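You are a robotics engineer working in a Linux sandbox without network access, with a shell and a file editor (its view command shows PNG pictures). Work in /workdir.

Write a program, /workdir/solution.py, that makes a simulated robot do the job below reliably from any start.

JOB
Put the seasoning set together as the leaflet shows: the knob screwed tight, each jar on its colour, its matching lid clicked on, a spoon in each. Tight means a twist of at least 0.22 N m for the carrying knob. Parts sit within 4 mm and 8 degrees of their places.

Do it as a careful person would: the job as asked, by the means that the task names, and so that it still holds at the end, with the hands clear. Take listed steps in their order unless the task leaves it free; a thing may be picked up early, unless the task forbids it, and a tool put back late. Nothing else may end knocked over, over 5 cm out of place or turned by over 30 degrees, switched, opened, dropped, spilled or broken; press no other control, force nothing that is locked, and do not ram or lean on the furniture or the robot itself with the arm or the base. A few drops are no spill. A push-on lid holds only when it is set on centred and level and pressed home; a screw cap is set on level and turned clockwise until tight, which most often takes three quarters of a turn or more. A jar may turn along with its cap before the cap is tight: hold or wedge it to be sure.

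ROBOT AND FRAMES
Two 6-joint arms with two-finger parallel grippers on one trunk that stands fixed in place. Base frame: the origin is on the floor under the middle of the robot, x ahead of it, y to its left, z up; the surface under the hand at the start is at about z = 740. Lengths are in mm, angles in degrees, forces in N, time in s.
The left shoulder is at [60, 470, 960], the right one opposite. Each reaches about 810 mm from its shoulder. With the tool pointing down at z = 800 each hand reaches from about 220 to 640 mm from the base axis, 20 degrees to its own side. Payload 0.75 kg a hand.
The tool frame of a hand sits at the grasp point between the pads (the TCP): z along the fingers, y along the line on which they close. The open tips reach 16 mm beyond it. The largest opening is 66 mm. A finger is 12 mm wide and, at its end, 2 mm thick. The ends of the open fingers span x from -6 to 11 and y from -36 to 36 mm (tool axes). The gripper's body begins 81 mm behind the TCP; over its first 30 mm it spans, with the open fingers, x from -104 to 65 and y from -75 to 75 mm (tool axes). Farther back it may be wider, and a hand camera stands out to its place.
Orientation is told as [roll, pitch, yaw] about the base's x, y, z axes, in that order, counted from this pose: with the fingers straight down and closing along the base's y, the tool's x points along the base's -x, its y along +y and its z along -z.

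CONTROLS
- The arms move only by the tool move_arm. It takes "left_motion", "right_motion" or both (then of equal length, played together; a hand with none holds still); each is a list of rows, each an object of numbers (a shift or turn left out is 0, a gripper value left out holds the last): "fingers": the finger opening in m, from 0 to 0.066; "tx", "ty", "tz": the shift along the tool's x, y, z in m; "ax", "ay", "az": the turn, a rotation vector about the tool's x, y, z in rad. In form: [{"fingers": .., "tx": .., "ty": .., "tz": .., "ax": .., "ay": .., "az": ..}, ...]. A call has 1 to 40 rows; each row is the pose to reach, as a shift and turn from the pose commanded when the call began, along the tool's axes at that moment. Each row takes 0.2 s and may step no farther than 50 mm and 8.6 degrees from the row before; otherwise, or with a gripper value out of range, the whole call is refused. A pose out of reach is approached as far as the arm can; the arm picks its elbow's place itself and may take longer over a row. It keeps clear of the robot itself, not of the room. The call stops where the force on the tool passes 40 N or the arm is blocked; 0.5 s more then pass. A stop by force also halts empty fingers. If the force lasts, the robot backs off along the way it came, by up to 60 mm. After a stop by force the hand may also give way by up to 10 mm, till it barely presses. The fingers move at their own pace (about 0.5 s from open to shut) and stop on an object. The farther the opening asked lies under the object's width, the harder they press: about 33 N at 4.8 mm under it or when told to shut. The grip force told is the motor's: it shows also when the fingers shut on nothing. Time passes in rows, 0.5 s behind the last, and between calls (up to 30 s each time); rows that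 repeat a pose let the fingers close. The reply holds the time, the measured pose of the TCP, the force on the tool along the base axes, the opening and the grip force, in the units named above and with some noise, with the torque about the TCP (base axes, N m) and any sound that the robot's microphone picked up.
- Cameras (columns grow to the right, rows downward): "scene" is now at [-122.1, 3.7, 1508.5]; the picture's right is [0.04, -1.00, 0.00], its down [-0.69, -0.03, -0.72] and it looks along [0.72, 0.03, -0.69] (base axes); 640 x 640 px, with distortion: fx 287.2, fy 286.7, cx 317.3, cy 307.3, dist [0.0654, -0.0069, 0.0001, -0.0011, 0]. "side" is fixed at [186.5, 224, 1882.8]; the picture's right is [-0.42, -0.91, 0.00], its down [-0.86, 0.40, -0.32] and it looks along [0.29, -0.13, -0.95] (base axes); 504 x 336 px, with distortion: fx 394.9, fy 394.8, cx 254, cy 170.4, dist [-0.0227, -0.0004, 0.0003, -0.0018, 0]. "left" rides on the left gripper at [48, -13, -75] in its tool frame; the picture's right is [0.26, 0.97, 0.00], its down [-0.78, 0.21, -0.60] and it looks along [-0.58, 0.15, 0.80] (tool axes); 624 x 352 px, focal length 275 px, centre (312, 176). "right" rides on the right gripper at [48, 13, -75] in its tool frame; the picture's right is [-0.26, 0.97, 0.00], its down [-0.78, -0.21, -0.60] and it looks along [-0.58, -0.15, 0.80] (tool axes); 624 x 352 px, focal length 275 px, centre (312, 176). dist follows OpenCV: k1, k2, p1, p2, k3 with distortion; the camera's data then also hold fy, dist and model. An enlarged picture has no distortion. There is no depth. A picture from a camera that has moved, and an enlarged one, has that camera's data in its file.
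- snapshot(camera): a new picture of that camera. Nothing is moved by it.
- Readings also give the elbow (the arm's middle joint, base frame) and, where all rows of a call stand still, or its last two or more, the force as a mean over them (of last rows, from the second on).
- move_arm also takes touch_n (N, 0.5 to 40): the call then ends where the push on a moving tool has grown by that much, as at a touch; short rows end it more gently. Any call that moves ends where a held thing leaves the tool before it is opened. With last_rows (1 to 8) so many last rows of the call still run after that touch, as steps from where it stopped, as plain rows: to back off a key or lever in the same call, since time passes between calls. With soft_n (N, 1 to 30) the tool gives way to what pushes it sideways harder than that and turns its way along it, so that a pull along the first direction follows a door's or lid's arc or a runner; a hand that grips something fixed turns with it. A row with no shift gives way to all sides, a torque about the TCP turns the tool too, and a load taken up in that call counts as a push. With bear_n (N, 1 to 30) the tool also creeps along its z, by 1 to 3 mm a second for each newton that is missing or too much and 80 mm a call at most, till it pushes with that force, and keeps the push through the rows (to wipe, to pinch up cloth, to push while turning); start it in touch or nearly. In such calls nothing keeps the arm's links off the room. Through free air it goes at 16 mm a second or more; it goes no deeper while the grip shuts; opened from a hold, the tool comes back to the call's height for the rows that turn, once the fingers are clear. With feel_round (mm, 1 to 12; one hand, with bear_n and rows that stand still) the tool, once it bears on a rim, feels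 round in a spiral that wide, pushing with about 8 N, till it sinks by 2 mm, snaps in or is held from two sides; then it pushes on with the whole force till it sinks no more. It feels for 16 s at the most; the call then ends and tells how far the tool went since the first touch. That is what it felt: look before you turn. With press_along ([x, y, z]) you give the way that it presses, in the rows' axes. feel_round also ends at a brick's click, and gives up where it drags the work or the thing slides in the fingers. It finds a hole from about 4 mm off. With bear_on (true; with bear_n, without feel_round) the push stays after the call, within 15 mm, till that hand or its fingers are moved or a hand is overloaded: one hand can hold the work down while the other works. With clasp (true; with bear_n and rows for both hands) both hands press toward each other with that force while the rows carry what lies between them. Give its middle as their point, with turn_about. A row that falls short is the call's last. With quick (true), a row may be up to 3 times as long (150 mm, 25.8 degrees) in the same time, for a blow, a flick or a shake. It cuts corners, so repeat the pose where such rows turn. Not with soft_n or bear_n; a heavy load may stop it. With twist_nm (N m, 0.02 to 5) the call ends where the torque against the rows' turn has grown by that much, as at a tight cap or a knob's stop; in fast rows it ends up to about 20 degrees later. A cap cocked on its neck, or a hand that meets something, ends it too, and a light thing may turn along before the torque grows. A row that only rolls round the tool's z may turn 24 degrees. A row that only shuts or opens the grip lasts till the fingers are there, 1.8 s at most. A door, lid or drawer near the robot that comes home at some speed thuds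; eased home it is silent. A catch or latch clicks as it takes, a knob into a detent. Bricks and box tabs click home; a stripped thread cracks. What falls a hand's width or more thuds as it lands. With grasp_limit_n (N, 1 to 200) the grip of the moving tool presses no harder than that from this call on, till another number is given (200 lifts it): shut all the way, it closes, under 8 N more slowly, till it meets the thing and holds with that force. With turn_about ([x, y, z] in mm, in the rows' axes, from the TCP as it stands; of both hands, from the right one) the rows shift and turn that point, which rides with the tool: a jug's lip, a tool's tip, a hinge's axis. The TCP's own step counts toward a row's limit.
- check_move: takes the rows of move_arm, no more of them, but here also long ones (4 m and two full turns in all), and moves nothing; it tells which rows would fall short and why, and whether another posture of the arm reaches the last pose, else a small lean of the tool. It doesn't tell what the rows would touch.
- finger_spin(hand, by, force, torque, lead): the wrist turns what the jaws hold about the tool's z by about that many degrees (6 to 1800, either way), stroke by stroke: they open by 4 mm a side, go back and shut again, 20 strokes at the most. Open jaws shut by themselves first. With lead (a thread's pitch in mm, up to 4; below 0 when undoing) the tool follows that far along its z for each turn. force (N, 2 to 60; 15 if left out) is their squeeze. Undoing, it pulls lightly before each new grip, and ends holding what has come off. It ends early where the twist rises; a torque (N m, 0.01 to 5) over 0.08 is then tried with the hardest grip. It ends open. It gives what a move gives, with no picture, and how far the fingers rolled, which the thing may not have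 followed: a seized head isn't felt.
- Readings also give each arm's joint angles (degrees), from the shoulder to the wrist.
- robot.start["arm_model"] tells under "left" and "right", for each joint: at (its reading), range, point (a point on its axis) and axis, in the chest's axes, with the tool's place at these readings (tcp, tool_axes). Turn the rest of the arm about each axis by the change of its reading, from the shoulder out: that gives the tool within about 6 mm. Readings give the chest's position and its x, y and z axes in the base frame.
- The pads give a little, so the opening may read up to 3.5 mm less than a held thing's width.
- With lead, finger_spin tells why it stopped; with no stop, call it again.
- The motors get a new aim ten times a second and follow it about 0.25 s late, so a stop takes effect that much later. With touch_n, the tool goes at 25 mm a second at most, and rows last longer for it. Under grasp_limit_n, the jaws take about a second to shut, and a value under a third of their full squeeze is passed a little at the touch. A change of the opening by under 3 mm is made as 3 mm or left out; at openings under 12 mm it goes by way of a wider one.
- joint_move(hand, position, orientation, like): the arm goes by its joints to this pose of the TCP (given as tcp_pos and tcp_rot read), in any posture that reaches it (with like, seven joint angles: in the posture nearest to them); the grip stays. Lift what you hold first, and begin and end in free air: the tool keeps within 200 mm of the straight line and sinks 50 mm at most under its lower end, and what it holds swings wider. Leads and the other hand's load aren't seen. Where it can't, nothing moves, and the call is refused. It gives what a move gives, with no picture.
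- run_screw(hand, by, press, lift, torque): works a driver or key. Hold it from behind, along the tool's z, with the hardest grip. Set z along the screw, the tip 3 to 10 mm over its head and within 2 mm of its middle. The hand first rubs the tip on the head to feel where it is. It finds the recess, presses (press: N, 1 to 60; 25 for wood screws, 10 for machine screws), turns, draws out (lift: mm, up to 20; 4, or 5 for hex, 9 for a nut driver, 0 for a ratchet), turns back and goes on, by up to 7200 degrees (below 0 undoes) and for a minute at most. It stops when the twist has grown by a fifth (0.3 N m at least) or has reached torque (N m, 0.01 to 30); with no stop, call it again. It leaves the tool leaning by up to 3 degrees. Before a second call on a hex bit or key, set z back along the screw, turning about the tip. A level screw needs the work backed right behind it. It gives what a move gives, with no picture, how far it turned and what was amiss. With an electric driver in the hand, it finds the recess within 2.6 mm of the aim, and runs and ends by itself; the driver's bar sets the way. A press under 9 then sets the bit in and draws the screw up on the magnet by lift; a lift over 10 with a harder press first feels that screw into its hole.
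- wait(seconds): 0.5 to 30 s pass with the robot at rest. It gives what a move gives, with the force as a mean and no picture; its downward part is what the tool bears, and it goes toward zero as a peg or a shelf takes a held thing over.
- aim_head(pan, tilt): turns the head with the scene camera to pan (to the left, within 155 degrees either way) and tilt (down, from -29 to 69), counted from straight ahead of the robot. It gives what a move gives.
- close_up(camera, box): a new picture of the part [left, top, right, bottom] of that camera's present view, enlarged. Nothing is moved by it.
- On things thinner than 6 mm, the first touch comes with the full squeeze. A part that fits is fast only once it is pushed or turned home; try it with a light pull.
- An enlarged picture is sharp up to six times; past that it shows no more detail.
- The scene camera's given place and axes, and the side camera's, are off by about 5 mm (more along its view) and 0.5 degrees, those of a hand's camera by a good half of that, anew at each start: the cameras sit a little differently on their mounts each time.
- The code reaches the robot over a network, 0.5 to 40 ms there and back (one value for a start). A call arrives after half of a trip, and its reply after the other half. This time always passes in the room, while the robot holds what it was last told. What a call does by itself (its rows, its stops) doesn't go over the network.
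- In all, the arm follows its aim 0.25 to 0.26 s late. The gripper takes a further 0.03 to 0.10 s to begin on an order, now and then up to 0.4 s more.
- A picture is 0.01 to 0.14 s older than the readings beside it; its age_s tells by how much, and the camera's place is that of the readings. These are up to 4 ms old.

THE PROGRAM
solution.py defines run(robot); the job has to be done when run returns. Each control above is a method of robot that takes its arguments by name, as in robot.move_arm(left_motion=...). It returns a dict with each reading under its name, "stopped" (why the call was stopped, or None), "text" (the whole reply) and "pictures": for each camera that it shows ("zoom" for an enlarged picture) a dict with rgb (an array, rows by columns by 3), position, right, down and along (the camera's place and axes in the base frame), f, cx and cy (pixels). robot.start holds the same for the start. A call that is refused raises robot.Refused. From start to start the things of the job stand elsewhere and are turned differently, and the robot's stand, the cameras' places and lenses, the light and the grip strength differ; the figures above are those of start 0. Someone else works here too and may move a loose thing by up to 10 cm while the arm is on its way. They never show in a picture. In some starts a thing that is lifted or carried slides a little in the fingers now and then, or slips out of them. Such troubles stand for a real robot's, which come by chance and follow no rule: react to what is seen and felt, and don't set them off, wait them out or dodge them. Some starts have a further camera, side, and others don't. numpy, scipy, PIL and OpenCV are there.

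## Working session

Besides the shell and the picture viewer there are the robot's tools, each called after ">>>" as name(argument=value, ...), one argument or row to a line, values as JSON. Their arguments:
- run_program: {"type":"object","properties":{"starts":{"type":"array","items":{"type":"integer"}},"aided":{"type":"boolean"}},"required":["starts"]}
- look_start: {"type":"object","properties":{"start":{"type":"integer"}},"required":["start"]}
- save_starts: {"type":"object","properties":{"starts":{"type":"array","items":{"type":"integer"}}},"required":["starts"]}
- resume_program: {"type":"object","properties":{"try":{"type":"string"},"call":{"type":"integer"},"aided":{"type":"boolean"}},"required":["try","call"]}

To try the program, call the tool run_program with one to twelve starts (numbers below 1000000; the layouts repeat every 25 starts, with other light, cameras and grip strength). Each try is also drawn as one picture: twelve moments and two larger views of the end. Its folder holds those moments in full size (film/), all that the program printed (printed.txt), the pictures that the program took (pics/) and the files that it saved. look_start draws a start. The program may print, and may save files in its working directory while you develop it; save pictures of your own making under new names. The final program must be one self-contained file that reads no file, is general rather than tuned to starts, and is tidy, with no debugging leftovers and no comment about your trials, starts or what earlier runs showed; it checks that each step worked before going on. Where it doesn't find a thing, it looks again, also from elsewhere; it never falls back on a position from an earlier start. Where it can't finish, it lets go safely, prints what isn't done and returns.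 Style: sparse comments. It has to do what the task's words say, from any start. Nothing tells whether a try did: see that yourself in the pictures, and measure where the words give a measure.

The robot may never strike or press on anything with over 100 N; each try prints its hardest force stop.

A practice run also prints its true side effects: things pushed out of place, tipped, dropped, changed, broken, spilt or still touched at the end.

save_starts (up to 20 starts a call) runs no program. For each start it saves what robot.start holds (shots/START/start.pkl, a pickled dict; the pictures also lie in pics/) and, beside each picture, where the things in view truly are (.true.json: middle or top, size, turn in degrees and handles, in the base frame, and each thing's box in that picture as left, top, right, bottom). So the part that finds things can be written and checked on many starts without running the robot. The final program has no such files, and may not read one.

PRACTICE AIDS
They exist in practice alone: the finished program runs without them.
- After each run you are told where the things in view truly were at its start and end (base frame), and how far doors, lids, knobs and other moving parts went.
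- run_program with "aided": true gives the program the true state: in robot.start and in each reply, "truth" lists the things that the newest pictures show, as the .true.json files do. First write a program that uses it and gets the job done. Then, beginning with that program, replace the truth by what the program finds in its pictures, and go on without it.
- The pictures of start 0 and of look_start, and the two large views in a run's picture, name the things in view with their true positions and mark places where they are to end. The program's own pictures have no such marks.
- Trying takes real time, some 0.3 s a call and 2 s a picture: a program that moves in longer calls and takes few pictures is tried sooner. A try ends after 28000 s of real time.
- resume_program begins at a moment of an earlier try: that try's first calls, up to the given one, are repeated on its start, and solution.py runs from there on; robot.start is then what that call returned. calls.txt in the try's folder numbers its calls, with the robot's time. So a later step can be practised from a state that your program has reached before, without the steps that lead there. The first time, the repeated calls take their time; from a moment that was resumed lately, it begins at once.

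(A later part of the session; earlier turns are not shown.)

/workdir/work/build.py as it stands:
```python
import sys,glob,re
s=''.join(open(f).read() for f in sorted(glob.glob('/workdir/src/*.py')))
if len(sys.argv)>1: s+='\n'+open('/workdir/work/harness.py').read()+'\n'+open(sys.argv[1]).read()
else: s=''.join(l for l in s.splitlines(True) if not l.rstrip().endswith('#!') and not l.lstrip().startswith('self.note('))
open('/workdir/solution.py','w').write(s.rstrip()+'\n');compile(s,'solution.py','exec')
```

```bash
cd /workdir; python3 work/build.py; python3 work/lint.py; awk 'length>120' solution.py; wc solution.py; grep -nE "truth|open\(|pickle|imwrite|note|#!|sleep|time\.|print\(" solution.py; sed -n 1,345p solution.py
```

```text
undefined sink {'play'}
  2393  14531 120840 solution.py
1127:    def open(self, points):
1190:            if relief.open(points).all() or level >= 1100:
1239:        poses = poses[self.relief(arm=arm.other).open(arm.outline(poses, WIDE))]
1349:        near = near[self.relief(arm=arm.other).open(arm.outline(near, WIDE))]
2375:                print(f'Trouble with {name}: {mishap}.')
2393:    print('The set is assembled.' if done else f'Not done: {", ".join(n for n, _ in job.steps()) or "the last check"}.')
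"""Assembles the seasoning set with two arms, guided by the head and hand cameras."""
import collections
import contextlib
import functools
import itertools

import cv2
import numpy as np
from scipy.optimize import least_squares
from scipy.spatial import ConvexHull, cKDTree
from scipy.spatial.transform import Rotation

TABLE = 740.0
UP = np.array([0.0, 0.0, 1.0])
DEG = np.pi / 180


# ---------------------------------------------------------------- geometry (mm, degrees)

def rot(axis, angle):
    i, j = (axis + 1) % 3, (axis + 2) % 3
    R = np.zeros(np.shape(angle) + (3, 3))
    R[..., axis, axis] = 1
    R[..., i, i] = R[..., j, j] = np.cos(angle * DEG)
    R[..., j, i] = np.sin(angle * DEG)
    R[..., i, j] = -R[..., j, i]
    return R


def pose(p=(0, 0, 0), R=np.eye(3)):
    T = np.zeros(np.broadcast_shapes(np.shape(p)[:-1], R.shape[:-2]) + (4, 4))
    T[..., :3, :3], T[..., :3, 3], T[..., 3, 3] = R, p, 1
    return T


def flat(x, y, yaw=0.0, z=TABLE):
    return pose((x, y, z), rot(2, np.asarray(yaw)))


def inv(T):
    return pose(-T[:3, :3].T @ T[:3, 3], T[:3, :3].T)


def apply(T, points):
    points = np.asarray(points, float)
    return points @ T[..., :3, :3].swapaxes(-1, -2) + (T[..., None, :3, 3] if points.ndim > 1 else T[..., :3, 3])


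def shifted(T, by):
    return pose(T[..., :3, 3] + by, T[..., :3, :3])


def backed(T, by):
    return T @ pose((0, 0, -by))


def from_twist(d):
    return pose(d[:3], Rotation.from_rotvec(d[3:]).as_matrix())


def to_twist(T):
    return np.r_[T[:3, 3], Rotation.from_matrix(T[:3, :3]).as_rotvec()]


def adjoint(T):
    """Carries twists from the frame T into the frame that T is given in."""
    R = T[:3, :3]
    return np.block([[R, np.cross(T[:3, 3], R, axisb=0).T], [0 * R, R]])


def norm(v):
    return np.linalg.norm(v, axis=-1)


def unit(v):
    v = np.asarray(v, float)
    return v / np.maximum(norm(v), 1e-9)[..., None]


def wrap(angle, period=360):
    return (angle + period / 2) % period - period / 2


def heading(v):
    return np.arctan2(v[..., 1], v[..., 0]) / DEG


def angle_between(a, b):
    return np.arccos(np.clip(unit(a) @ unit(b), -1, 1)) / DEG


class Frame:
    """A pose relative to a parent frame (or to the room), optionally with a shape."""

    def __init__(self, T, parent=None, shape=None):
        self.T, self.parent, self.shape = T, parent, shape

    @property
    def world(self):
        return self.T if self.parent is None else self.parent.world @ self.T

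    @property
    def pos(self):
        return self.world[:3, 3]

    @property
    def axis(self):
        return self.world[:3, 2]

    def chain(self):
        return [self] + ([] if self.parent is None else self.parent.chain())

    def attach(self, parent):
        T = self.world
        self.T, self.parent = T if parent is None else inv(parent.world) @ T, parent


class Shape:
    """Turned solids, boxes and bores: edges to fit, and a distance for sight lines and clearance."""

    def __init__(self, opaque=None):
        self.rings, self.lines, self.cones, self.boxes, self.bores = [], [], [], [], []
        self.hulls, self.outlined, self.opaque = [], [], opaque or self
        self.lo, self.hi = np.full(3, np.inf), np.full(3, -np.inf)

    def _grow(self, lo, hi):
        self.lo, self.hi = np.minimum(self.lo, lo), np.maximum(self.hi, hi)
        self.middle, self.radius = (self.lo + self.hi) / 2, norm(self.hi - self.lo) / 2
        return self

    def turned(self, profile, rings=None, outline=True):
        for (r0, z0), (r1, z1) in zip(profile, profile[1:]):
            if z1 > z0:
                self.cones.append((r0, z0, r1, z1))
                self.outlined += [(r0, z0, r1, z1)] * outline
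                r = max(r0, r1)
                self._grow((-r, -r, z0), (r, r, z1))
        self.rings += [(0, 0, z, r) for r, z in (profile if rings is None else rings)]
        return self

    def box(self, lo, hi, edges=True):
        self.boxes.append((np.array(lo, float), np.array(hi, float)))
        corners = list(itertools.product(*zip(lo, hi)))
        self.lines += [(a, b) for a, b in itertools.combinations(corners, 2)
                       if edges and np.count_nonzero(np.subtract(a, b)) == 1]
        return self._grow(lo, hi)

    def hull(self, corners):
        self.hulls.append(np.unique(ConvexHull(corners).equations.round(6), axis=0))
        return self._grow(np.min(corners, 0), np.max(corners, 0))

    def bore(self, r, z0, z1, rings, at=(0, 0)):
        self.bores.append((*at, r, z0, z1))
        self.rings += [(*at, z, r) for z in rings]
        return self

    def distance(self, P):
        r, z = np.hypot(P[..., 0], P[..., 1]), P[..., 2]
        d = np.full(r.shape, 1e3)
        for r0, z0, r1, z1 in self.cones:
            side, end = r - np.interp(z, (z0, z1), (r0, r1)), np.maximum(z0 - z, z - z1)
            d = np.minimum(d, np.where((side > 0) & (end > 0), np.hypot(side, end), np.maximum(side, end)))
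        for lo, hi in self.boxes:
            out = np.maximum(lo - P, P - hi)
            d = np.minimum(d, norm(np.maximum(out, 0)) + np.minimum(out.max(-1), 0))
        for planes in self.hulls:
            d = np.minimum(d, (P @ planes[:, :3].T + planes[:, 3]).max(-1))
        for x, y, radius, z0, z1 in self.bores:
            d = np.maximum(d, np.minimum(radius - np.hypot(P[..., 0] - x, P[..., 1] - y), np.minimum(z - z0, z1 - z)))
        return d

    @functools.cache
    def cloud(self, step=2.0):
        """Points on the surface, about that far apart."""
        axes = [np.linspace(a, b, int((b - a) / 2) + 2) for a, b in zip(self.lo, self.hi)]
        grid = np.stack(np.meshgrid(*axes), -1).reshape(-1, 3)
        points = grid[np.abs(self.distance(grid) + 0.6) < 1.1]
        points = points[np.argsort(-norm(points - self.middle))]
        return points[np.unique(((points - self.middle) // step), axis=0, return_index=True)[1]]

    @functools.cache
    def core_and_halo(self, count=60):
        """Scattered points inside the shape, and as many a little way outside it."""
        points = np.random.default_rng(0).uniform(self.lo - 10, self.hi + 10, (40000, 3))
        d = self.distance(points)
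        beside = self.distance(points * (1, 1, 0) + self.middle * UP) > 4
        return points[d < 0][:count], points[(d > 4) & (d < 10) & beside][:count]

    def edges(self, eye, step):
        """Points and tangents on the creases, and on the outline as seen from the eye."""
        points, tangents = [], []
        for x, y, z, r in self.rings:
            a = np.linspace(0, 2 * np.pi, int(np.clip(2 * np.pi * r / step, 12, 90)), endpoint=False)
            points.append(np.c_[x + r * np.cos(a), y + r * np.sin(a), z + 0 * a])
            tangents.append(np.c_[-np.sin(a), np.cos(a), 0 * a])
        lines = list(self.lines)
        for r0, z0, r1, z1 in self.outlined:
            c = (r0 + (r1 - r0) * (eye[2] - z0) / (z1 - z0)) / max(np.hypot(eye[0], eye[1]), 1e-6)
            for side in (-1, 1) if abs(c) < 1 else ():
                a = np.arctan2(eye[1], eye[0]) + side * np.arccos(c)
                lines.append([(r * np.cos(a), r * np.sin(a), z) for r, z in ((r0, z0), (r1, z1))])
        for a, b in np.array(lines, float).reshape(-1, 2, 3):
            n = int(np.clip(round(norm(b - a) / step), 0, 60))
            points.append(a + np.outer((np.arange(n) + 0.5) / max(n, 1), b - a))
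            tangents.append(np.tile(unit(b - a), (n, 1)))
        return np.vstack(points), np.vstack(tangents)


# ---------------------------------------------------------------- the gripper and the parts

def finger_shape(side):
    sections = ((16, -2, 8, 1.5), (-46, -25, 27, 22), (-57, -30, 30, 26), (-81, -20, 20, 26))
    shape = Shape().hull([(x, side * y, z) for z, x0, x1, t in sections for x in (x0, x1) for y in (0, t)])
    a, b, c = (-1.87, 0, 16), (8.03, 0, 16), (8.03, side * 1.52, 16)
    shape.lines += [(a, b), (b, c), (a, (-14.03, side * 3.22, -20)), (c, (15.47, side * 16.7, -20))]
    return shape


def plate(bottom, top, hole_radius, hole_floor):
    shape = Shape().box((-83, -83, bottom), (83, 83, top))
    for seat in SEATS:
        shape.bore(hole_radius, hole_floor or -5, 40, (top, hole_floor), seat)
    return shape


def spacer(length):
    shape = Shape().turned([(9, 0), (9, length)]).bore(4.6, -5, length + 5, (length - 1.3,))
    shape.rings += [(0, 0, length, 6.0)]
    return shape


def rack():
    shape = Shape().box((-110, -30, 0), (110, 30, 62))
    shape.rings += [(x, 0, 62, 9.1) for x in (-84, -28, 28, 84)]
    return shape


def pads(shape, places, half, bottom, top):
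    for x, y in places:
        shape.box((x - half, y - half, bottom), (x + half, y + half, top), edges=False)
    return shape


FINGERS = {side: finger_shape(side) for side in (-1, 1)}
PALM = (Shape().box((-25, -75, -106), (22, 75, -81)).box((-30, -40, -200), (30, 40, -106))
        .box((-120, -24, -140), (-30, 24, -97)).box((20, -25, -104), (67, 25, -76)))
SEATS = [(43, 43), (-43, 43), (-43, -43), (43, -43)]
COLOURS = ('red', 'yellow', 'green', 'blue')
PLATE_TOP, SEAT_FLOOR, POST_TOP = 17.5, 12.7, 150.0
BAND = [(25.9, 33.7), (25.9, 52.7)]
SCOOP = [(1.5, 0), (4.5, 2.5), (6, 7), (5.8, 11), (4, 15.5), (2.1, 18), (2.1, 47.3)]
STOPPER = [(6.5, 47.3), (8.7, 49.3), (8.7, 55), (12.5, 55), (12.5, 58), (8.8, 58), (8.8, 75.7), (6, 78)]
SHAPES = {
    'stand': plate(3, PLATE_TOP, 26.85, SEAT_FLOOR)
    .turned([(4, PLATE_TOP), (4, POST_TOP - 1), (3, POST_TOP)], rings=[(4, PLATE_TOP), (3, POST_TOP)]),
    'short spacer': spacer(22),
    'guard': plate(0, 6, 27.5, 0).turned([(11, 6), (11, 28)]).bore(4.65, -5, 40, (28,)),
    'long spacer': spacer(70),
    'knob': Shape().turned([(9.4, 0), (9.4, 12.4), (17, 16.85), (17, 27.85), (13.2, 32)]),
    'jar': Shape(Shape().turned(BAND).bore(25, 0, 70, ())).turned(BAND)
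    .turned([(25.5, 0), (25.5, 58), (22.7, 62), (22.7, 70)], rings=[(25.5, 0), (22.7, 70)], outline=False),
    'lid': Shape().turned([(26, 0), (26, 12.25), (24.25, 14)]).bore(9.3, -5, 20, (13.4,)).bore(23.2, -5, 9.3, (0, 9.3)),
    'spoon': Shape().turned(SCOOP + STOPPER, rings=[(6.5, 47.3), (12.5, 55), (12.5, 58), (6, 78)]),
    'rack': rack(),
    'peg board': pads(Shape().box((-70, -25, 0), (70, 25, 8)), [(x, 0) for x in (-45, -10, 10, 45)], 3.5, 8, 24),
}
# The colours that each kind shows, and where. Jars and lids show their own.
LOOKS = {'stand': {'wood': plate(12, PLATE_TOP, 26.85, 0), 'painted': pads(Shape(), SEATS, 17, 11, 14)},
         'spoon': {'black': Shape().turned(STOPPER), 'white': Shape().turned(SCOOP)},
         'short spacer': {'white': Shape().turned([(8.5, 18), (8.5, 22)]).bore(4.6, 0, 30, ()),
                          'black': Shape().turned([(3.5, 20), (3.5, 22)])},
         'long spacer': {'black': spacer(70)}}
SEAT_PATCHES = pads(Shape(), SEATS, 25, 11, 18)
FALLEN_LOOKS = {'short spacer': {'white': Shape().turned([(7, 0), (7, 22)])}}
# The ways in which a kind may rest other than upright: its tilt, the height of its middle, the step between turns.
FALLEN = {'short spacer': [(90, 9, 20)], 'long spacer': [(90, 9, 11)], 'spoon': [(101, 15.4, 10)],
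          'jar': [(90, 25.8, 15), (180, 35, 360)], 'lid': [(180, 7, 360), (90, 26, 17)],
          'knob': [(90, 17, 24), (64, 15.1, 24), (180, 16, 360)]}
HANGING_SPOON = 46.5
PERIODS = {'stand': 90, 'guard': 90, 'rack': 180, 'peg board': 180}
# Where each part is gripped: height on its axis, how far the fingertips reach past that, its width, opening to spare.
GRIPS = {'stand': (105, 14, 8, 24), 'short spacer': (15, 8, 18, 24), 'guard': (20, 9, 22, 24),
         'long spacer': (60, 10, 18, 24), 'knob': (22, 11, 34, 24), 'jar': (55, 8, 51.5, 24), 'lid': (8, 5, 52, 24),
         'spoon': (70, 7, 17.6, 24), 'stem': (31, 5, 4.2, 13), 'cornered stem': (31, 4, 4.2, 7),
         'short spacer foot': (4, 5, 18, 24), 'long spacer foot': (14, 5, 18, 24), 'knob foot': (4, 6, 18.8, 24),
         'jar foot': (16, 9, 51.5, 24), 'lid foot': (6, 5, 52, 24)}
WEIGHTS = {'stand': 0.45, 'guard': 0.07, 'jar': 0.06, 'jar foot': 0.06}


class Thing(Frame):
    def __init__(self, kind, T=None, colour=None):
        super().__init__(pose() if T is None else T, None, SHAPES[kind])
        self.kind, self.colour, self.name = kind, colour, f'{colour} {kind}' if colour else kind
        self.doubtful, self.lost_at, self.not_at, self.place = False, None, [], None

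    @property
    def looks(self):
        usual = LOOKS.get(self.kind, {self.colour or 'wood': self.shape.opaque})
        return usual if self.upright else FALLEN_LOOKS.get(self.kind, usual)

    @property
    def middle(self):
        return apply(self.world, self.shape.middle)

    @property
    def upright(self):
        return self.axis[2] > 0.95

    @property
    def fallen(self):
        return not self.upright and self.kind != 'spoon'

    @property
    def grounded(self):
        """Its pose without the few millimetres by which it seems to miss the table."""
        gap = apply(self.world, self.shape.cloud())[:, 2].min() - TABLE
        return shifted(self.world, -gap * UP * (gap < 4))

    def peered_into(self, eyes):
        """Whether a jar is seen along its axis from there, when its many rings are easily mistaken for each other."""
        return (self.kind == 'jar') * ramp(angle_between(eyes - self.middle, self.axis), 22, 12)

    def odds(self):
        """How believable its place is, given where it was lost and where a close look did not bear it out."""
        far = 0 if self.lost_at is None else norm((self.middle - self.lost_at)[:2])
        return np.interp(far, (150, 400), (1, 0.8)) * np.prod([w for p, w in self.not_at if norm(self.middle - p) < 25])

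    def stances(self):
        """For each way of resting, its poses with the middle over the origin of a level surface."""
        upright = HANGING_SPOON if self.kind == 'spoon' else self.shape.middle[2]
        ways = [(0, upright, 5 if self.kind in PERIODS else 360)] + FALLEN.get(self.kind, [])
        return [pose(height * UP, rot(2, np.arange(0, PERIODS.get(self.kind, 360), step)) @ rot(1, tilt))
                @ pose(-self.shape.middle) for tilt, height, step in ways]

    def unturned(self, basis):
        """The same freedom, without the turn that cannot be seen on a round part."""
        return basis if self.kind in PERIODS else basis * np.array([1, 1, 1, 1, 1, 0])[:, None]

    def resting(self, shift=8.0):
        """How it may differ from where it is thought to rest."""
        loose = 4 if not self.upright else 10 if self.kind == 'spoon' else 1
        basis = freedom((shift, shift, 0.6 * loose), (0.3 * loose, 0.3 * loose, 0.8 * shift))
        return self.unturned(adjoint(inv(self.world) @ pose(self.middle)) @ basis)
```

```bash
cd /workdir; sed -n 345,625p solution.py
```

```text
# ---------------------------------------------------------------- pictures and model fitting

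# Hue against the table, its half width, and the least strength.
HUES = {'red': (-2, 18, 0.2), 'yellow': (84, 14, 0.33), 'green': (142, 16, 0.17), 'blue': (-124, 18, 0.24),
        'wood': (57, 13, 0.1)}


def ramp(x, zero, one):
    return np.clip((x - zero) / (one - zero), 0, 1)


def blur(image, sigma):
    return cv2.GaussianBlur(image.astype(np.float32), (0, 0), sigma)


def sample(image, uv):
    count = np.size(uv) // 2
    rows = np.resize(np.asarray(uv, np.float32), (count // 1024 + 1, 1024, 2))
    out = cv2.remap(image, rows, None, cv2.INTER_LINEAR, borderMode=cv2.BORDER_CONSTANT)
    return out.reshape((-1,) + image.shape[2:])[:count].reshape(np.shape(uv)[:-1] + image.shape[2:])


def camera_pose(picture):
    axes = np.array([picture[k] for k in ('right', 'down', 'along')], float).T
    return pose(picture['position'], Rotation.from_matrix(axes).as_matrix())


def crop(uv, size, zoom):
    """The box, shaped like the picture and inside it, that holds these pixels."""
    size = np.array(size)
    lo, hi = np.clip(uv.min(0), 0, size), np.clip(uv.max(0), 0, size)
    span = np.round(size * np.clip(((hi - lo) / size).max(), 1 / zoom, 1))
    corner = np.clip((lo + hi - span) // 2, 0, size - span)
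    return [int(v) for v in np.r_[corner, corner + span]]


def mosaic(tiles, f=1200.0):
    """Joins enlarged parts of one camera's view into one picture."""
    corners = np.array([[(np.array(c) - (t['cx'], t['cy'])) * f / t['f'] for c in ((0, 0), t['rgb'].shape[1::-1])]
                        for t in tiles])
    lo = corners[:, 0].min(0)
    width, height = (corners[:, 1].max(0) - lo).astype(int)
    rgb = np.zeros((height, width, 3), np.uint8)
    for tile, corner in zip(tiles, corners[:, 0]):
        scale = f / tile['f']
        cv2.warpAffine(np.asarray(tile['rgb']), np.c_[np.eye(2) * scale, corner - lo + (scale - 1) / 2],
                       (width, height), rgb, cv2.INTER_LINEAR, cv2.BORDER_TRANSPARENT)
    return {'rgb': rgb, 'f': f, 'cx': -lo[0], 'cy': -lo[1]}


class View:
    """A picture, its camera's frame, and the gripper frames that may stand in the way."""

    def __init__(self, picture, camera, blockers=()):
        self.picture, self.rgb, self.camera, self.blockers = picture, np.asarray(picture['rgb']), camera, list(blockers)
        self.f, self.centre = float(picture['f']), np.array([picture['cx'], picture['cy']], float) - 0.5
        self.size = np.array(self.rgb.shape[1::-1])

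    def project(self, points):
        P = apply(inv(self.camera.world), points)
        return P[..., :2] / np.maximum(P[..., 2:], 1.0) * self.f + self.centre

    def inside(self, uv, margin=3):
        return np.all((uv >= margin) & (uv <= self.size - 1 - margin), axis=-1)

    def on_level(self, uv, z):
        T = self.camera.world
        xy = (np.asarray(uv, float) - self.centre) / self.f
        ray = xy @ T[:3, :2].T + T[:3, 2]
        return T[:3, 3] + ray * ((z - T[2, 3]) / np.minimum(ray[..., 2:], -1e-3))

    def scale(self, point):
        return self.f / norm(point - self.camera.pos)

    def tensor(self):
        """Colour structure tensor of the picture's relative contrast."""
        image = blur(self.rgb, 0.9)
        level = blur(image.mean(2), 3.0) + 35
        gx, gy = (cv2.Scharr(image, -1, 1 - k, k) / (32 * level[..., None]) for k in (0, 1))
        return np.dstack([(gx * gx).sum(2), (gx * gy).sum(2), (gy * gy).sum(2)])

    def colours(self):
        """How surely each pixel shows each colour, judged against the table near it."""
        logs = np.log(blur(self.rgb, 0.8) + 6)
        tone = np.dstack([logs[..., 0] - logs[..., 1], logs[..., 1] - logs[..., 2], logs.mean(2)])
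        size = tuple(self.size)
        small = cv2.resize(tone, (160, 160 * size[1] // size[0]), interpolation=cv2.INTER_NEAREST)
        grid = np.stack(np.meshgrid(*map(np.arange, small.shape[1::-1])), -1) * size[0] / 160
        points = self.on_level(grid, TABLE)
        clear = self.visible(points.reshape(-1, 3), ()).reshape(grid.shape[:2])
        likely = clear & np.all(np.abs(points[..., :2] - (500, 30)) < (300, 570), -1)
        tones = np.vstack([small[likely], tone[size[1] // 4, size[0] // 2]]) / (1, 1, 8)
        table = tones[::7][np.argmax(cKDTree(tones).query_ball_point(tones[::7], 0.04, return_length=True))] * (1, 1, 8)
        for spread, reach in ((0.06, 8), (0.045, 4), (0.04, 3)):
            weight = (np.exp(-0.5 * norm((small - table) / (spread, spread, 0.3)) ** 2) * likely)[..., None]
            table = (blur(small * weight, reach) + 0.02 * table) / (blur(weight, reach)[..., None] + 0.02)
        a, b, light = np.moveaxis(tone - cv2.resize(table.astype(np.float32), size), -1, 0)
        hue, vivid = np.arctan2(b, a) / DEG, np.hypot(a, b)
        maps = {name: ramp(np.abs(wrap(hue - middle)), width + 8, width) * ramp(vivid, least, least + 0.15)
                for name, (middle, width, least) in HUES.items()}
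        maps['painted'] = sum(maps[name] for name in COLOURS)
        maps['wood'] = maps['wood'] * (1 - maps['yellow'])
        maps['black'] = ramp(light, -0.55, -0.9) * ramp(vivid, 0.45, 0.3)
        maps['white'] = ramp(b, -0.02, -0.06) * ramp(vivid, 0.25, 0.18) * ramp(light, -0.7, -0.45)
        maps['table'] = ramp(vivid, 0.14, 0.1)
        maps['clear'] = cv2.resize(cv2.erode(clear.astype(np.float32), np.ones((3, 3))), size) * (self.rgb.max(2) > 0)
        return {name: (image * maps['clear']).astype(np.float32) for name, image in maps.items()}

    def visible(self, points, bodies, gap=0.35, glass=True):
        """Which points are in the picture and not behind one of the bodies or a gripper."""
        eye = self.camera.pos
        seen = self.inside(self.project(points), -40) & ((points - eye) @ self.camera.axis > 20)
        length, ray = norm(eye - points), unit(eye - points)
        for body in list(bodies) + self.blockers:
            shape, back = body.shape.opaque if glass else body.shape, inv(body.world)
            start, way = apply(back, points), ray @ back[:3, :3].T
            with np.errstate(divide='ignore', invalid='ignore'):
                a, b = (shape.lo - 6 - start) / way, (shape.hi + 6 - start) / way
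            near = np.maximum(np.fmin(a, b).max(1), 0.5)
            far = np.minimum(np.fmax(a, b).min(1), length - 25)
            i = np.flatnonzero(seen & (far > near))
            if len(i):
                steps = near[i, None] + (far - near)[i, None] * np.linspace(0, 1, 36) ** 1.5
                depth = shape.distance(start[i, None] + way[i, None] * steps[..., None]).min(1)
                seen[i] = depth > (1.0 if body in self.blockers else -gap)
        return seen


def across(tensor, normal):
    """Squared contrast across edges with this normal, less what runs the wrong way."""
    nx, ny = normal[..., 0], normal[..., 1]
    a = tensor[..., 0] * nx * nx + 2 * tensor[..., 1] * nx * ny + tensor[..., 2] * ny * ny
    return np.maximum(3 * a - 2 * (tensor[..., 0] + tensor[..., 2]), 0)


def trust(contrast2):
    return contrast2 / (contrast2 + 0.028 ** 2)


class Outline:
    """The edges of one body that one view should show."""

    def __init__(self, view, body, others=(), spacing=4.0):
        self.view, self.body = view, body
        T = body.world
        step = spacing / view.scale(apply(T, body.shape.middle))
        points, tangents = body.shape.edges(apply(inv(T), view.camera.pos), max(step, 0.7))
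        seen = view.visible(apply(T, points), {body, *others} - set(view.blockers))
        self.points, self.tangents = points[seen], tangents[seen]
        self.place()

    def place(self):
        T = self.body.world
        self.xyz = apply(T, self.points)
        self.uv = self.view.project(self.xyz)
        along = unit(self.view.project(apply(T, self.points + 0.1 * self.tangents)) - self.uv)
        self.normal = along[:, ::-1] * (1, -1)

    def find_edges(self, reach, keep=4):
        """For each point, the offsets and strengths of the best edges along its normal."""
        offsets = np.arange(-np.ceil(reach) - 1, np.ceil(reach) + 1.1, 0.5)
        uv = self.uv[:, None] + self.normal[:, None] * offsets[:, None]
        c = across(sample(self.view.tensor, uv), self.normal[:, None]) * self.view.inside(uv, 1)
        g = np.sqrt(c)
        left, mid, right = g[:, :-4], g[:, 2:-2], g[:, 4:]
        peak = (mid >= g[:, 1:-3]) & (mid > g[:, 3:-1]) & (left > 0) & (right > 0)
        strength = np.where(peak, trust(c[:, 2:-2]), 0)
        fine = np.clip((right - left) / np.maximum(2 * (2 * mid - left - right), 1e-9), -0.5, 0.5)
        best = np.argsort(-strength, 1)[:, :keep]
        return np.take_along_axis(offsets[2:-2] + fine, best, 1), np.take_along_axis(strength, best, 1)

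    def support(self, within=1.3):
        """The share of the outline that lies on an edge in the picture."""
        self.place()
        shown = self.view.inside(self.uv)
        if shown.sum() < 6:
            return 0.0
        offset, strength = self.find_edges(max(within, 3))
        return float((np.minimum(2 * strength, 1) * (np.abs(offset) < within)).max(1)[shown].mean())

    def slope(self, frame):
        """Pixels that each point moves along its normal per twist of the frame."""
        sign = (frame in self.body.chain()) - (frame in self.view.camera.chain())
        C, T = self.view.camera.world, frame.world
        P = apply(inv(C), self.xyz)
        pull = np.c_[self.normal, -(self.normal * P[:, :2]).sum(1) / P[:, 2]] * (self.view.f / P[:, 2:])
        pull = pull @ C[:3, :3].T @ T[:3, :3]
        return sign * np.c_[pull, np.cross(apply(inv(T), self.xyz), pull)]


def support(outlines):
    counts = [o.view.inside(o.uv).sum() for o in outlines]
    return np.average([o.support() for o in outlines], weights=counts) if sum(counts) else 0.0


def best_shift(outlines, radius):
    """The shift in the picture, within the radius, that lays these outlines best on its edges."""
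    view = outlines[0].view
    uv, normal = np.vstack([o.uv for o in outlines]), np.vstack([o.normal for o in outlines])
    cell = max(1.0, radius / 24)
    n = int(np.ceil(radius / cell))
    sector = np.round(np.arctan2(normal[:, 1], normal[:, 0]) / (np.pi / 8)).astype(int) % 8
    grid = np.stack(np.meshgrid(np.arange(-n, n + 1), np.arange(-n, n + 1)), -1).reshape(-1, 2) * cell
    score = np.zeros(len(grid))
    lo = np.clip(uv.min(0) - 1.4 * radius - 12, 0, view.size - 2).astype(int)
    hi = np.clip(uv.max(0) + 1.4 * radius + 12, lo + 2, view.size).astype(int)
    tensor = view.tensor[lo[1]:hi[1], lo[0]:hi[0]]
    for k in np.unique(sector):
        edge = trust(across(tensor, np.array([np.cos(k * np.pi / 8), np.sin(k * np.pi / 8)], np.float32)))
        edge = blur(edge, 0.8 * cell + 0.4) - 0.7 * blur(edge, 3 * cell + 3)
        score += sample(edge, uv[sector == k, None] - lo + grid).sum(0)
    score *= 1 - 0.3 * (norm(grid) / radius) ** 2
    return grid[np.argmax(np.where(norm(grid) <= radius, score, 0))]


def freedom(shift, turn):
    """Twists of one standard deviation along and about a frame's own axes."""
    return np.diag(np.r_[np.broadcast_to(shift, 3), np.broadcast_to(turn, 3) * DEG])


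def fit(groups, free, others=()):
    """Moves the free frames until the bodies' edges lie on those in the pictures.

    groups: (view, bodies, search radius in mm); free: frame -> its likely twists as columns.
    Returns the outlines and each frame's remaining covariance.
    """
    frames = list(free)
    start = {f: f.T.copy() for f in frames}
    ends = np.cumsum([0] + [free[f].shape[1] for f in frames])
    spans = {f: slice(a, b) for f, a, b in zip(frames, ends, ends[1:])}
    u, hessian = np.zeros(ends[-1]), np.eye(ends[-1])
    others = {*others, *(b for _, bodies, _ in groups for b in bodies)}

    def trace():
        sets = [[Outline(view, b, others) for b in bodies] for view, bodies, _ in groups]
        return [[o for o in outlines if len(o.points)] for outlines in sets]

    def slopes(outline):
        return np.hstack([outline.slope(f) @ free[f] for f in frames])

    def solve(J, target, weight):
        H = J.T @ (J * weight[:, None]) + np.eye(len(u))
        return np.linalg.solve(H, J.T @ (weight * target) - u), H

    def advance(step):
        u[:] += step
        for f in frames:
            f.T = start[f] @ from_twist(free[f] @ u[spans[f]])

    rough = []
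    for (view, bodies, radius), outlines in zip(groups, trace()):
        if radius and outlines:
            shift = best_shift(outlines, max(3.0, radius * view.scale(outlines[0].xyz.mean(0))))
            rough += [(slopes(o), o.normal @ shift) for o in outlines]
    if rough:
        J, target = np.vstack([r[0] for r in rough]), np.concatenate([r[1] for r in rough])
        advance(solve(J, target, np.full(len(J), 0.003))[0])
    outlines = []
    for retrace, widths in ((1, (7, 5, 4)), (0, (4, 3, 2.2)), (1, (2.2, 1.6, 1.2)), (0, (1.2, 1.0, 1.0))):
        if retrace:
            outlines = sum(trace(), [])
        if not outlines:
            break
        for o in outlines:
            o.place()
        J = np.vstack([slopes(o) for o in outlines])
        offset, strength = (np.vstack(a) for a in zip(*[o.find_edges(2.5 * widths[0]) for o in outlines]))
        step = np.zeros(len(u))
        for width in np.repeat(widths, 3):
            w = strength * np.exp(-0.5 * ((offset - (J @ step)[:, None]) / width) ** 2)
            total = w.sum(1) + 1e-9
            step, hessian = solve(J, (w * offset).sum(1) / total, total / (total + 0.3) / (2 * width ** 2))
        advance(step)
    spread = np.linalg.inv(hessian)
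    return outlines, {f: free[f] @ spread[spans[f], spans[f]] @ free[f].T for f in frames}


# ---------------------------------------------------------------- finding things
```

```bash
cd /workdir; grep -n -B14 -A3 "FAILED" runs/066_start137/log.txt | cut -c1-170 | sed -n 1,110p; grep -n -B8 -A6 "FAILED" runs/066_start134/log.txt | cut -c1-190 | tail -24
```

```text
91-[141] neighbour peg board False 0.6 -2
92-[141] neighbour spoon True 0.41 41
93-[141] neighbour spoon False 0.0 140
94-[141] neighbour spoon False 0.0 125
95-[143] sight short spacer 0.65 [-0.3  0.1  0.2]
96-[146] gripped short spacer 15.7 [0.1 0.5 0.4]
97-[148] hold short spacer 0.79 [ 0.4 -0.2  0.8 -0.2 -0.9  0. ] [0.98 0.95]
98-[148] swing [0.65 0.2  0.34 0.28 0.16 0.23 0.26 0.18 0.03 0.7  0.13] [-4.3  0.6  2.5  7.4 57.1  0.1]
99-[148] handover short spacer 8.3 [[0.41, -0.71, -0.57], [340.0, -60.0, 1010.0]] [-0.58  0.79  0.21] [ 0.  0. -1.]
100-[150] hold short spacer 0.75 [-1.7  0.1  0.3 -0.1 -0.5 -0. ] [0.91 0.8 ]
101-[153] take short spacer 0.39 0.5 0.3 [-2.9 -4.6 -1.6  0.2  0.5 -0. ]
102-[155] take short spacer 0.36 0.46 0.23 [-3.9 -5.9 -2.3 -0.1  0.6  0. ]
103-[155] swing [0.52 0.41 0.4  0.29 0.29 0.24 0.31 0.12 0.34 0.39 0.47 0.41 0.43 0.4  0.37 0.19 0.38] [0. 0. 0. 0. 0. 0.]
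104-[158] gripped short spacer 26.6 [0.2 0.8 0.3]
105:** FAILED Mishap('the fingers missed the short spacer')
106-** recover
107-== rec1 call 160 t=311.4 real=485 incalls=220
108-[164] hold short spacer 0.7 [ 1.4 -0.1 -0.3 -0.  -0.   0. ] [0.9  0.72]
--
206-[304] stage 5 [-0.2  0.8  0.6]
207-[305] in [ 0.6 -0.2  4.1]
208-[306] down 10.0 [0.8 0.6 4.7]
209-[307] down -1.0 [0.5 0.6 1.5]
210-[307] down 0.0 [0.5 0.6 1.5]
211-[311] inspect long spacer 0.67 0.85 0.79 0.79 [ 0.8  3.7 -4.   0.9 -1.   0. ]
212-== long_spacer call 311 t=543.0 real=709 incalls=415
213-[311] fetch knob ('right', 0.8, array([ 0.,  0., -1.]))
214-[314] sight knob 0.86 [ 1.4 -0.1 -0.5]
215-[314] neighbour red lid False 0.0 54
216-[314] neighbour green lid False 0.0 55
217-[314] neighbour green jar False 0.0 145
218-[314] neighbour blue jar False 0.0 159
219-[316] sight knob 0.02 [2.  4.3 0. ]
220:** FAILED Mishap('the knob is not where it was')
221-** recover
222-== rec2 call 316 t=552.9 real=716 incalls=421
223-[325] found knob 0.86 [ 613. -398.  756.] 0.76
--
534-[792] measure spoon 0.18 0.62 0.72 0.76 0.77 0.85 0.83 0.64 0.79 0.76 0.77 0.57 0.68 0.69 0.42 [-1.4  2.1  1.   1.2  1.1  0. ]
535-[793] stage 5 [-0.7 -0.2 -0.1]
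536-[794] in [ 0.4 -0.1  0.2]
537-[795] down 35 [0.5 0.1 0.3]
538-[796] down 24 [0.6 0.5 0.7]
539-[797] down 12 [-0.2 -0.2  0.8]
540-[798] down 0 [0.7 0.4 1.6]
541-[802] inspect spoon 0.73 0.85 0.91 0.75 0.88 0.89 0.87 0.74 0.71 0.76 0.92 0.86 0.92 [ 0.7 -0.1  1.7 -0.3 -0.1  0. ]
542-== spoon_green_jar call 802 t=1345.1 real=1450 incalls=1085
543-[802] fetch spoon None
544-[802] for handover left stem 2.1 [-0.08 -0.27 -0.96]
545-[805] sight spoon 0.79 [-1.9 -5.1 -1.3]
546-[805] neighbour rack False 0.57 28
547-[809] gripped spoon 0.6 [-0.9 -0.3  0. ]
548:** FAILED Mishap('the fingers missed the spoon')
549-** recover
550-== rec3 call 811 t=1361.3 real=1459 incalls=1094
551-[825] examine spoon 0.74 0.66 [596. 312. 752.] [-0.21  0.97 -0.15]
46-[68] neighbour blue jar True 0.01 37
47:** FAILED Mishap('the blue jar has been moved')
48-** recover
49-== rec1 call 68 t=184.0 real=339 incalls=112
50-[77] found blue jar 0.71 [ 391. -235.  775.] 0.6
51-[77] station [ 400. -100.] ['green lid', 'yellow jar', 'long spacer', 'blue jar'] [-47.74 -31.48]
52-[77] relocate green lid right lid 2.9
53-[79] sight green lid 0.67 [ 0.3  2.2 -0.5]
--
530-[774] fetch spoon None
531-[774] for handover left stem 7.7 [ 0.47 -0.13 -0.87]
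532-[777] sight spoon 0.73 [-4.3  5.  -0. ]
533-[777] neighbour rack False 0.4 41
534-[781] gripped spoon 2.9 [1.4 4.3 2.7]
535-[783] hold spoon 0.45 [-0.2  0.5  1.1  0.2 -0.  -0. ] [0.65 0.57]
536-[783] swing [0.65 0.56 0.52 0.23 0.61 0.   0.64 0.   0.71 0.02 0.72 0.24 0.2 ] [ 14.   -5.8   8.2 -25.8 -49.7   1.7]
537-[783] handover spoon inf [[0.29, -0.5, -0.82], [340.0, 0.0, 1060.0]] [-0.08  0.25 -0.96] [ 0.  0. -1.]
538:** FAILED Mishap('the spoon cannot be passed to the other hand')
539-** recover
540-== rec2 call 783 t=1314.2 real=1419 incalls=1090
541-[786] hold spoon 0.57 [-0.2  0.3  0.2  0.1  0.1  0. ] [0.75 0.66]
542-[800] found spoon 0.6 [497. 236. 755.] 0.64
543-[804] examine spoon 0.74 0.75 [499. 235. 751.] [ 0.06 -0.98 -0.19]
544-[804] examine spoon 0.19 0.75 [499. 235. 751.] [ 0.06 -0.98 -0.19]
```

```bash
cd /workdir/runs/066_start137; ls | grep -E "^n01(4[0-9]|5[0-9]|6[0-9])"; sed -n 80,135p log.txt | cut -c1-170; python3 - <<'E'
import cv2,glob,numpy as np
fs=sorted(glob.glob('n0143_*')+glob.glob('n0148_*')+glob.glob('n0150_*')+glob.glob('n0153_*')+glob.glob('n0155_*')+glob.glob('n0164_*'))
print(fs)
ims=[cv2.resize(cv2.imread(f),(780,440)) for f in fs[:6]]
while len(ims)<6: ims.append(ims[0]*0)
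cv2.imwrite('/tmp/m.png',np.vstack([np.hstack(ims[i:i+2]) for i in (0,2,4)]))
E
```

```text
n0141_6.jpg
n0143_7.jpg
n0148_8.jpg
n0150_9.jpg
n0153_0.jpg
n0155_1.jpg
n0164_2.jpg
   true stand [ 552.  -91. -100.] est [556.1 -87.6]
[123] hold stand 0.94 [-0.8  0.6  0.2  0.2  0.3 -0.1] [1.11 0.94]
   true stand [ 386. -101. -132.] est [391.6 -99.1]
[125] hold stand 0.93 [-0.   0.  -0.1  0.   0.  -0.1] [1.1  0.92]
== moving_the_stand call 139 t=278.1 real=452 incalls=193
[139] fetch short spacer None
[139] relocate short spacer left short spacer foot 22.6
[141] sight short spacer 0.63 [-0.4  0.4  1.7]
[141] neighbour stand False 0.0 138
[141] neighbour rack False 0.25 31
[141] neighbour guard False 0.59 23
[141] neighbour peg board False 0.6 -2
[141] neighbour spoon True 0.41 41
[141] neighbour spoon False 0.0 140
[141] neighbour spoon False 0.0 125
[143] sight short spacer 0.65 [-0.3  0.1  0.2]
[146] gripped short spacer 15.7 [0.1 0.5 0.4]
[148] hold short spacer 0.79 [ 0.4 -0.2  0.8 -0.2 -0.9  0. ] [0.98 0.95]
[148] swing [0.65 0.2  0.34 0.28 0.16 0.23 0.26 0.18 0.03 0.7  0.13] [-4.3  0.6  2.5  7.4 57.1  0.1]
[148] handover short spacer 8.3 [[0.41, -0.71, -0.57], [340.0, -60.0, 1010.0]] [-0.58  0.79  0.21] [ 0.  0. -1.]
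[150] hold short spacer 0.75 [-1.7  0.1  0.3 -0.1 -0.5 -0. ] [0.91 0.8 ]
[153] take short spacer 0.39 0.5 0.3 [-2.9 -4.6 -1.6  0.2  0.5 -0. ]
[155] take short spacer 0.36 0.46 0.23 [-3.9 -5.9 -2.3 -0.1  0.6  0. ]
[155] swing [0.52 0.41 0.4  0.29 0.29 0.24 0.31 0.12 0.34 0.39 0.47 0.41 0.43 0.4  0.37 0.19 0.38] [0. 0. 0. 0. 0. 0.]
[158] gripped short spacer 26.6 [0.2 0.8 0.3]
** FAILED Mishap('the fingers missed the short spacer')
** recover
== rec1 call 160 t=311.4 real=485 incalls=220
[164] hold short spacer 0.7 [ 1.4 -0.1 -0.3 -0.  -0.   0. ] [0.9  0.72]
[178] found short spacer 0.59 [475. 390. 748.] 0.45
[182] examine short spacer 0.66 0.54 [476. 385. 748.] [-1.    0.04  0.02]
[182] examine short spacer 0.71 0.54 [476. 385. 748.] [-1.    0.04  0.02]
[182] fetch short spacer None
[182] relocate short spacer left short spacer foot 21.0
[184] sight short spacer 0.6 [0.7 0.2 0.1]
[184] neighbour rack False 0.14 -11
[184] neighbour guard False 0.0 138
[184] neighbour spoon False 0.0 113
[184] neighbour spoon False 0.0 42
[184] neighbour spoon False 0.0 96
[186] sight short spacer 0.72 [ 0.1 -0.6  0.1]
[189] gripped short spacer 15.7 [ 0.6 -0.5  0.6]
[191] hold short spacer 0.76 [-0.4 -0.1 -0.8  0.2 -0.2 -0. ] [0.94 0.74]
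[191] handover short spacer 10.6 [[0.41, -0.71, -0.57], [340.0, 60.0, 1060.0]] [ 0.41  0.7  -0.58] [ 0.  0. -1.]
[193] hold short spacer 0.8 [ 0.  -0.   0.   0.1 -0.1  0. ] [0.98 0.77]
[196] take short spacer 0.68 0.65 0.62 [ 0.1  1.   0.7  0.3 -0.1  0.2]
[198] take short spacer 0.74 0.52 0.83 [ 0.7  1.1  0.8  0.9 -0.2  0.4]
[201] gripped short spacer 15.7 [-0.1 -0.3  0.4]
[206] hold short spacer 0.77 [ 0.1 -0.6  0.1 -0.5 -0.1  0. ] [0.95 0.75]
[208] hold short spacer 0.83 [ 0.  -0.1  0.1 -0.2 -0.1  0. ] [1.01 0.85]
[212] fetch short spacer ('right', 5.5, array([-0.02,  0.17, -0.98]))
[214] sight short spacer 0.84 [-1.2 -0.2 -0.1]
[214] neighbour stand False 0.0 125
[214] neighbour red lid False 0.79 147
[214] neighbour green lid True 0.81 47
[214] neighbour blue lid False 0.0 141
['n0143_7.jpg', 'n0148_8.jpg', 'n0150_9.jpg', 'n0153_0.jpg', 'n0155_1.jpg', 'n0164_2.jpg']
```

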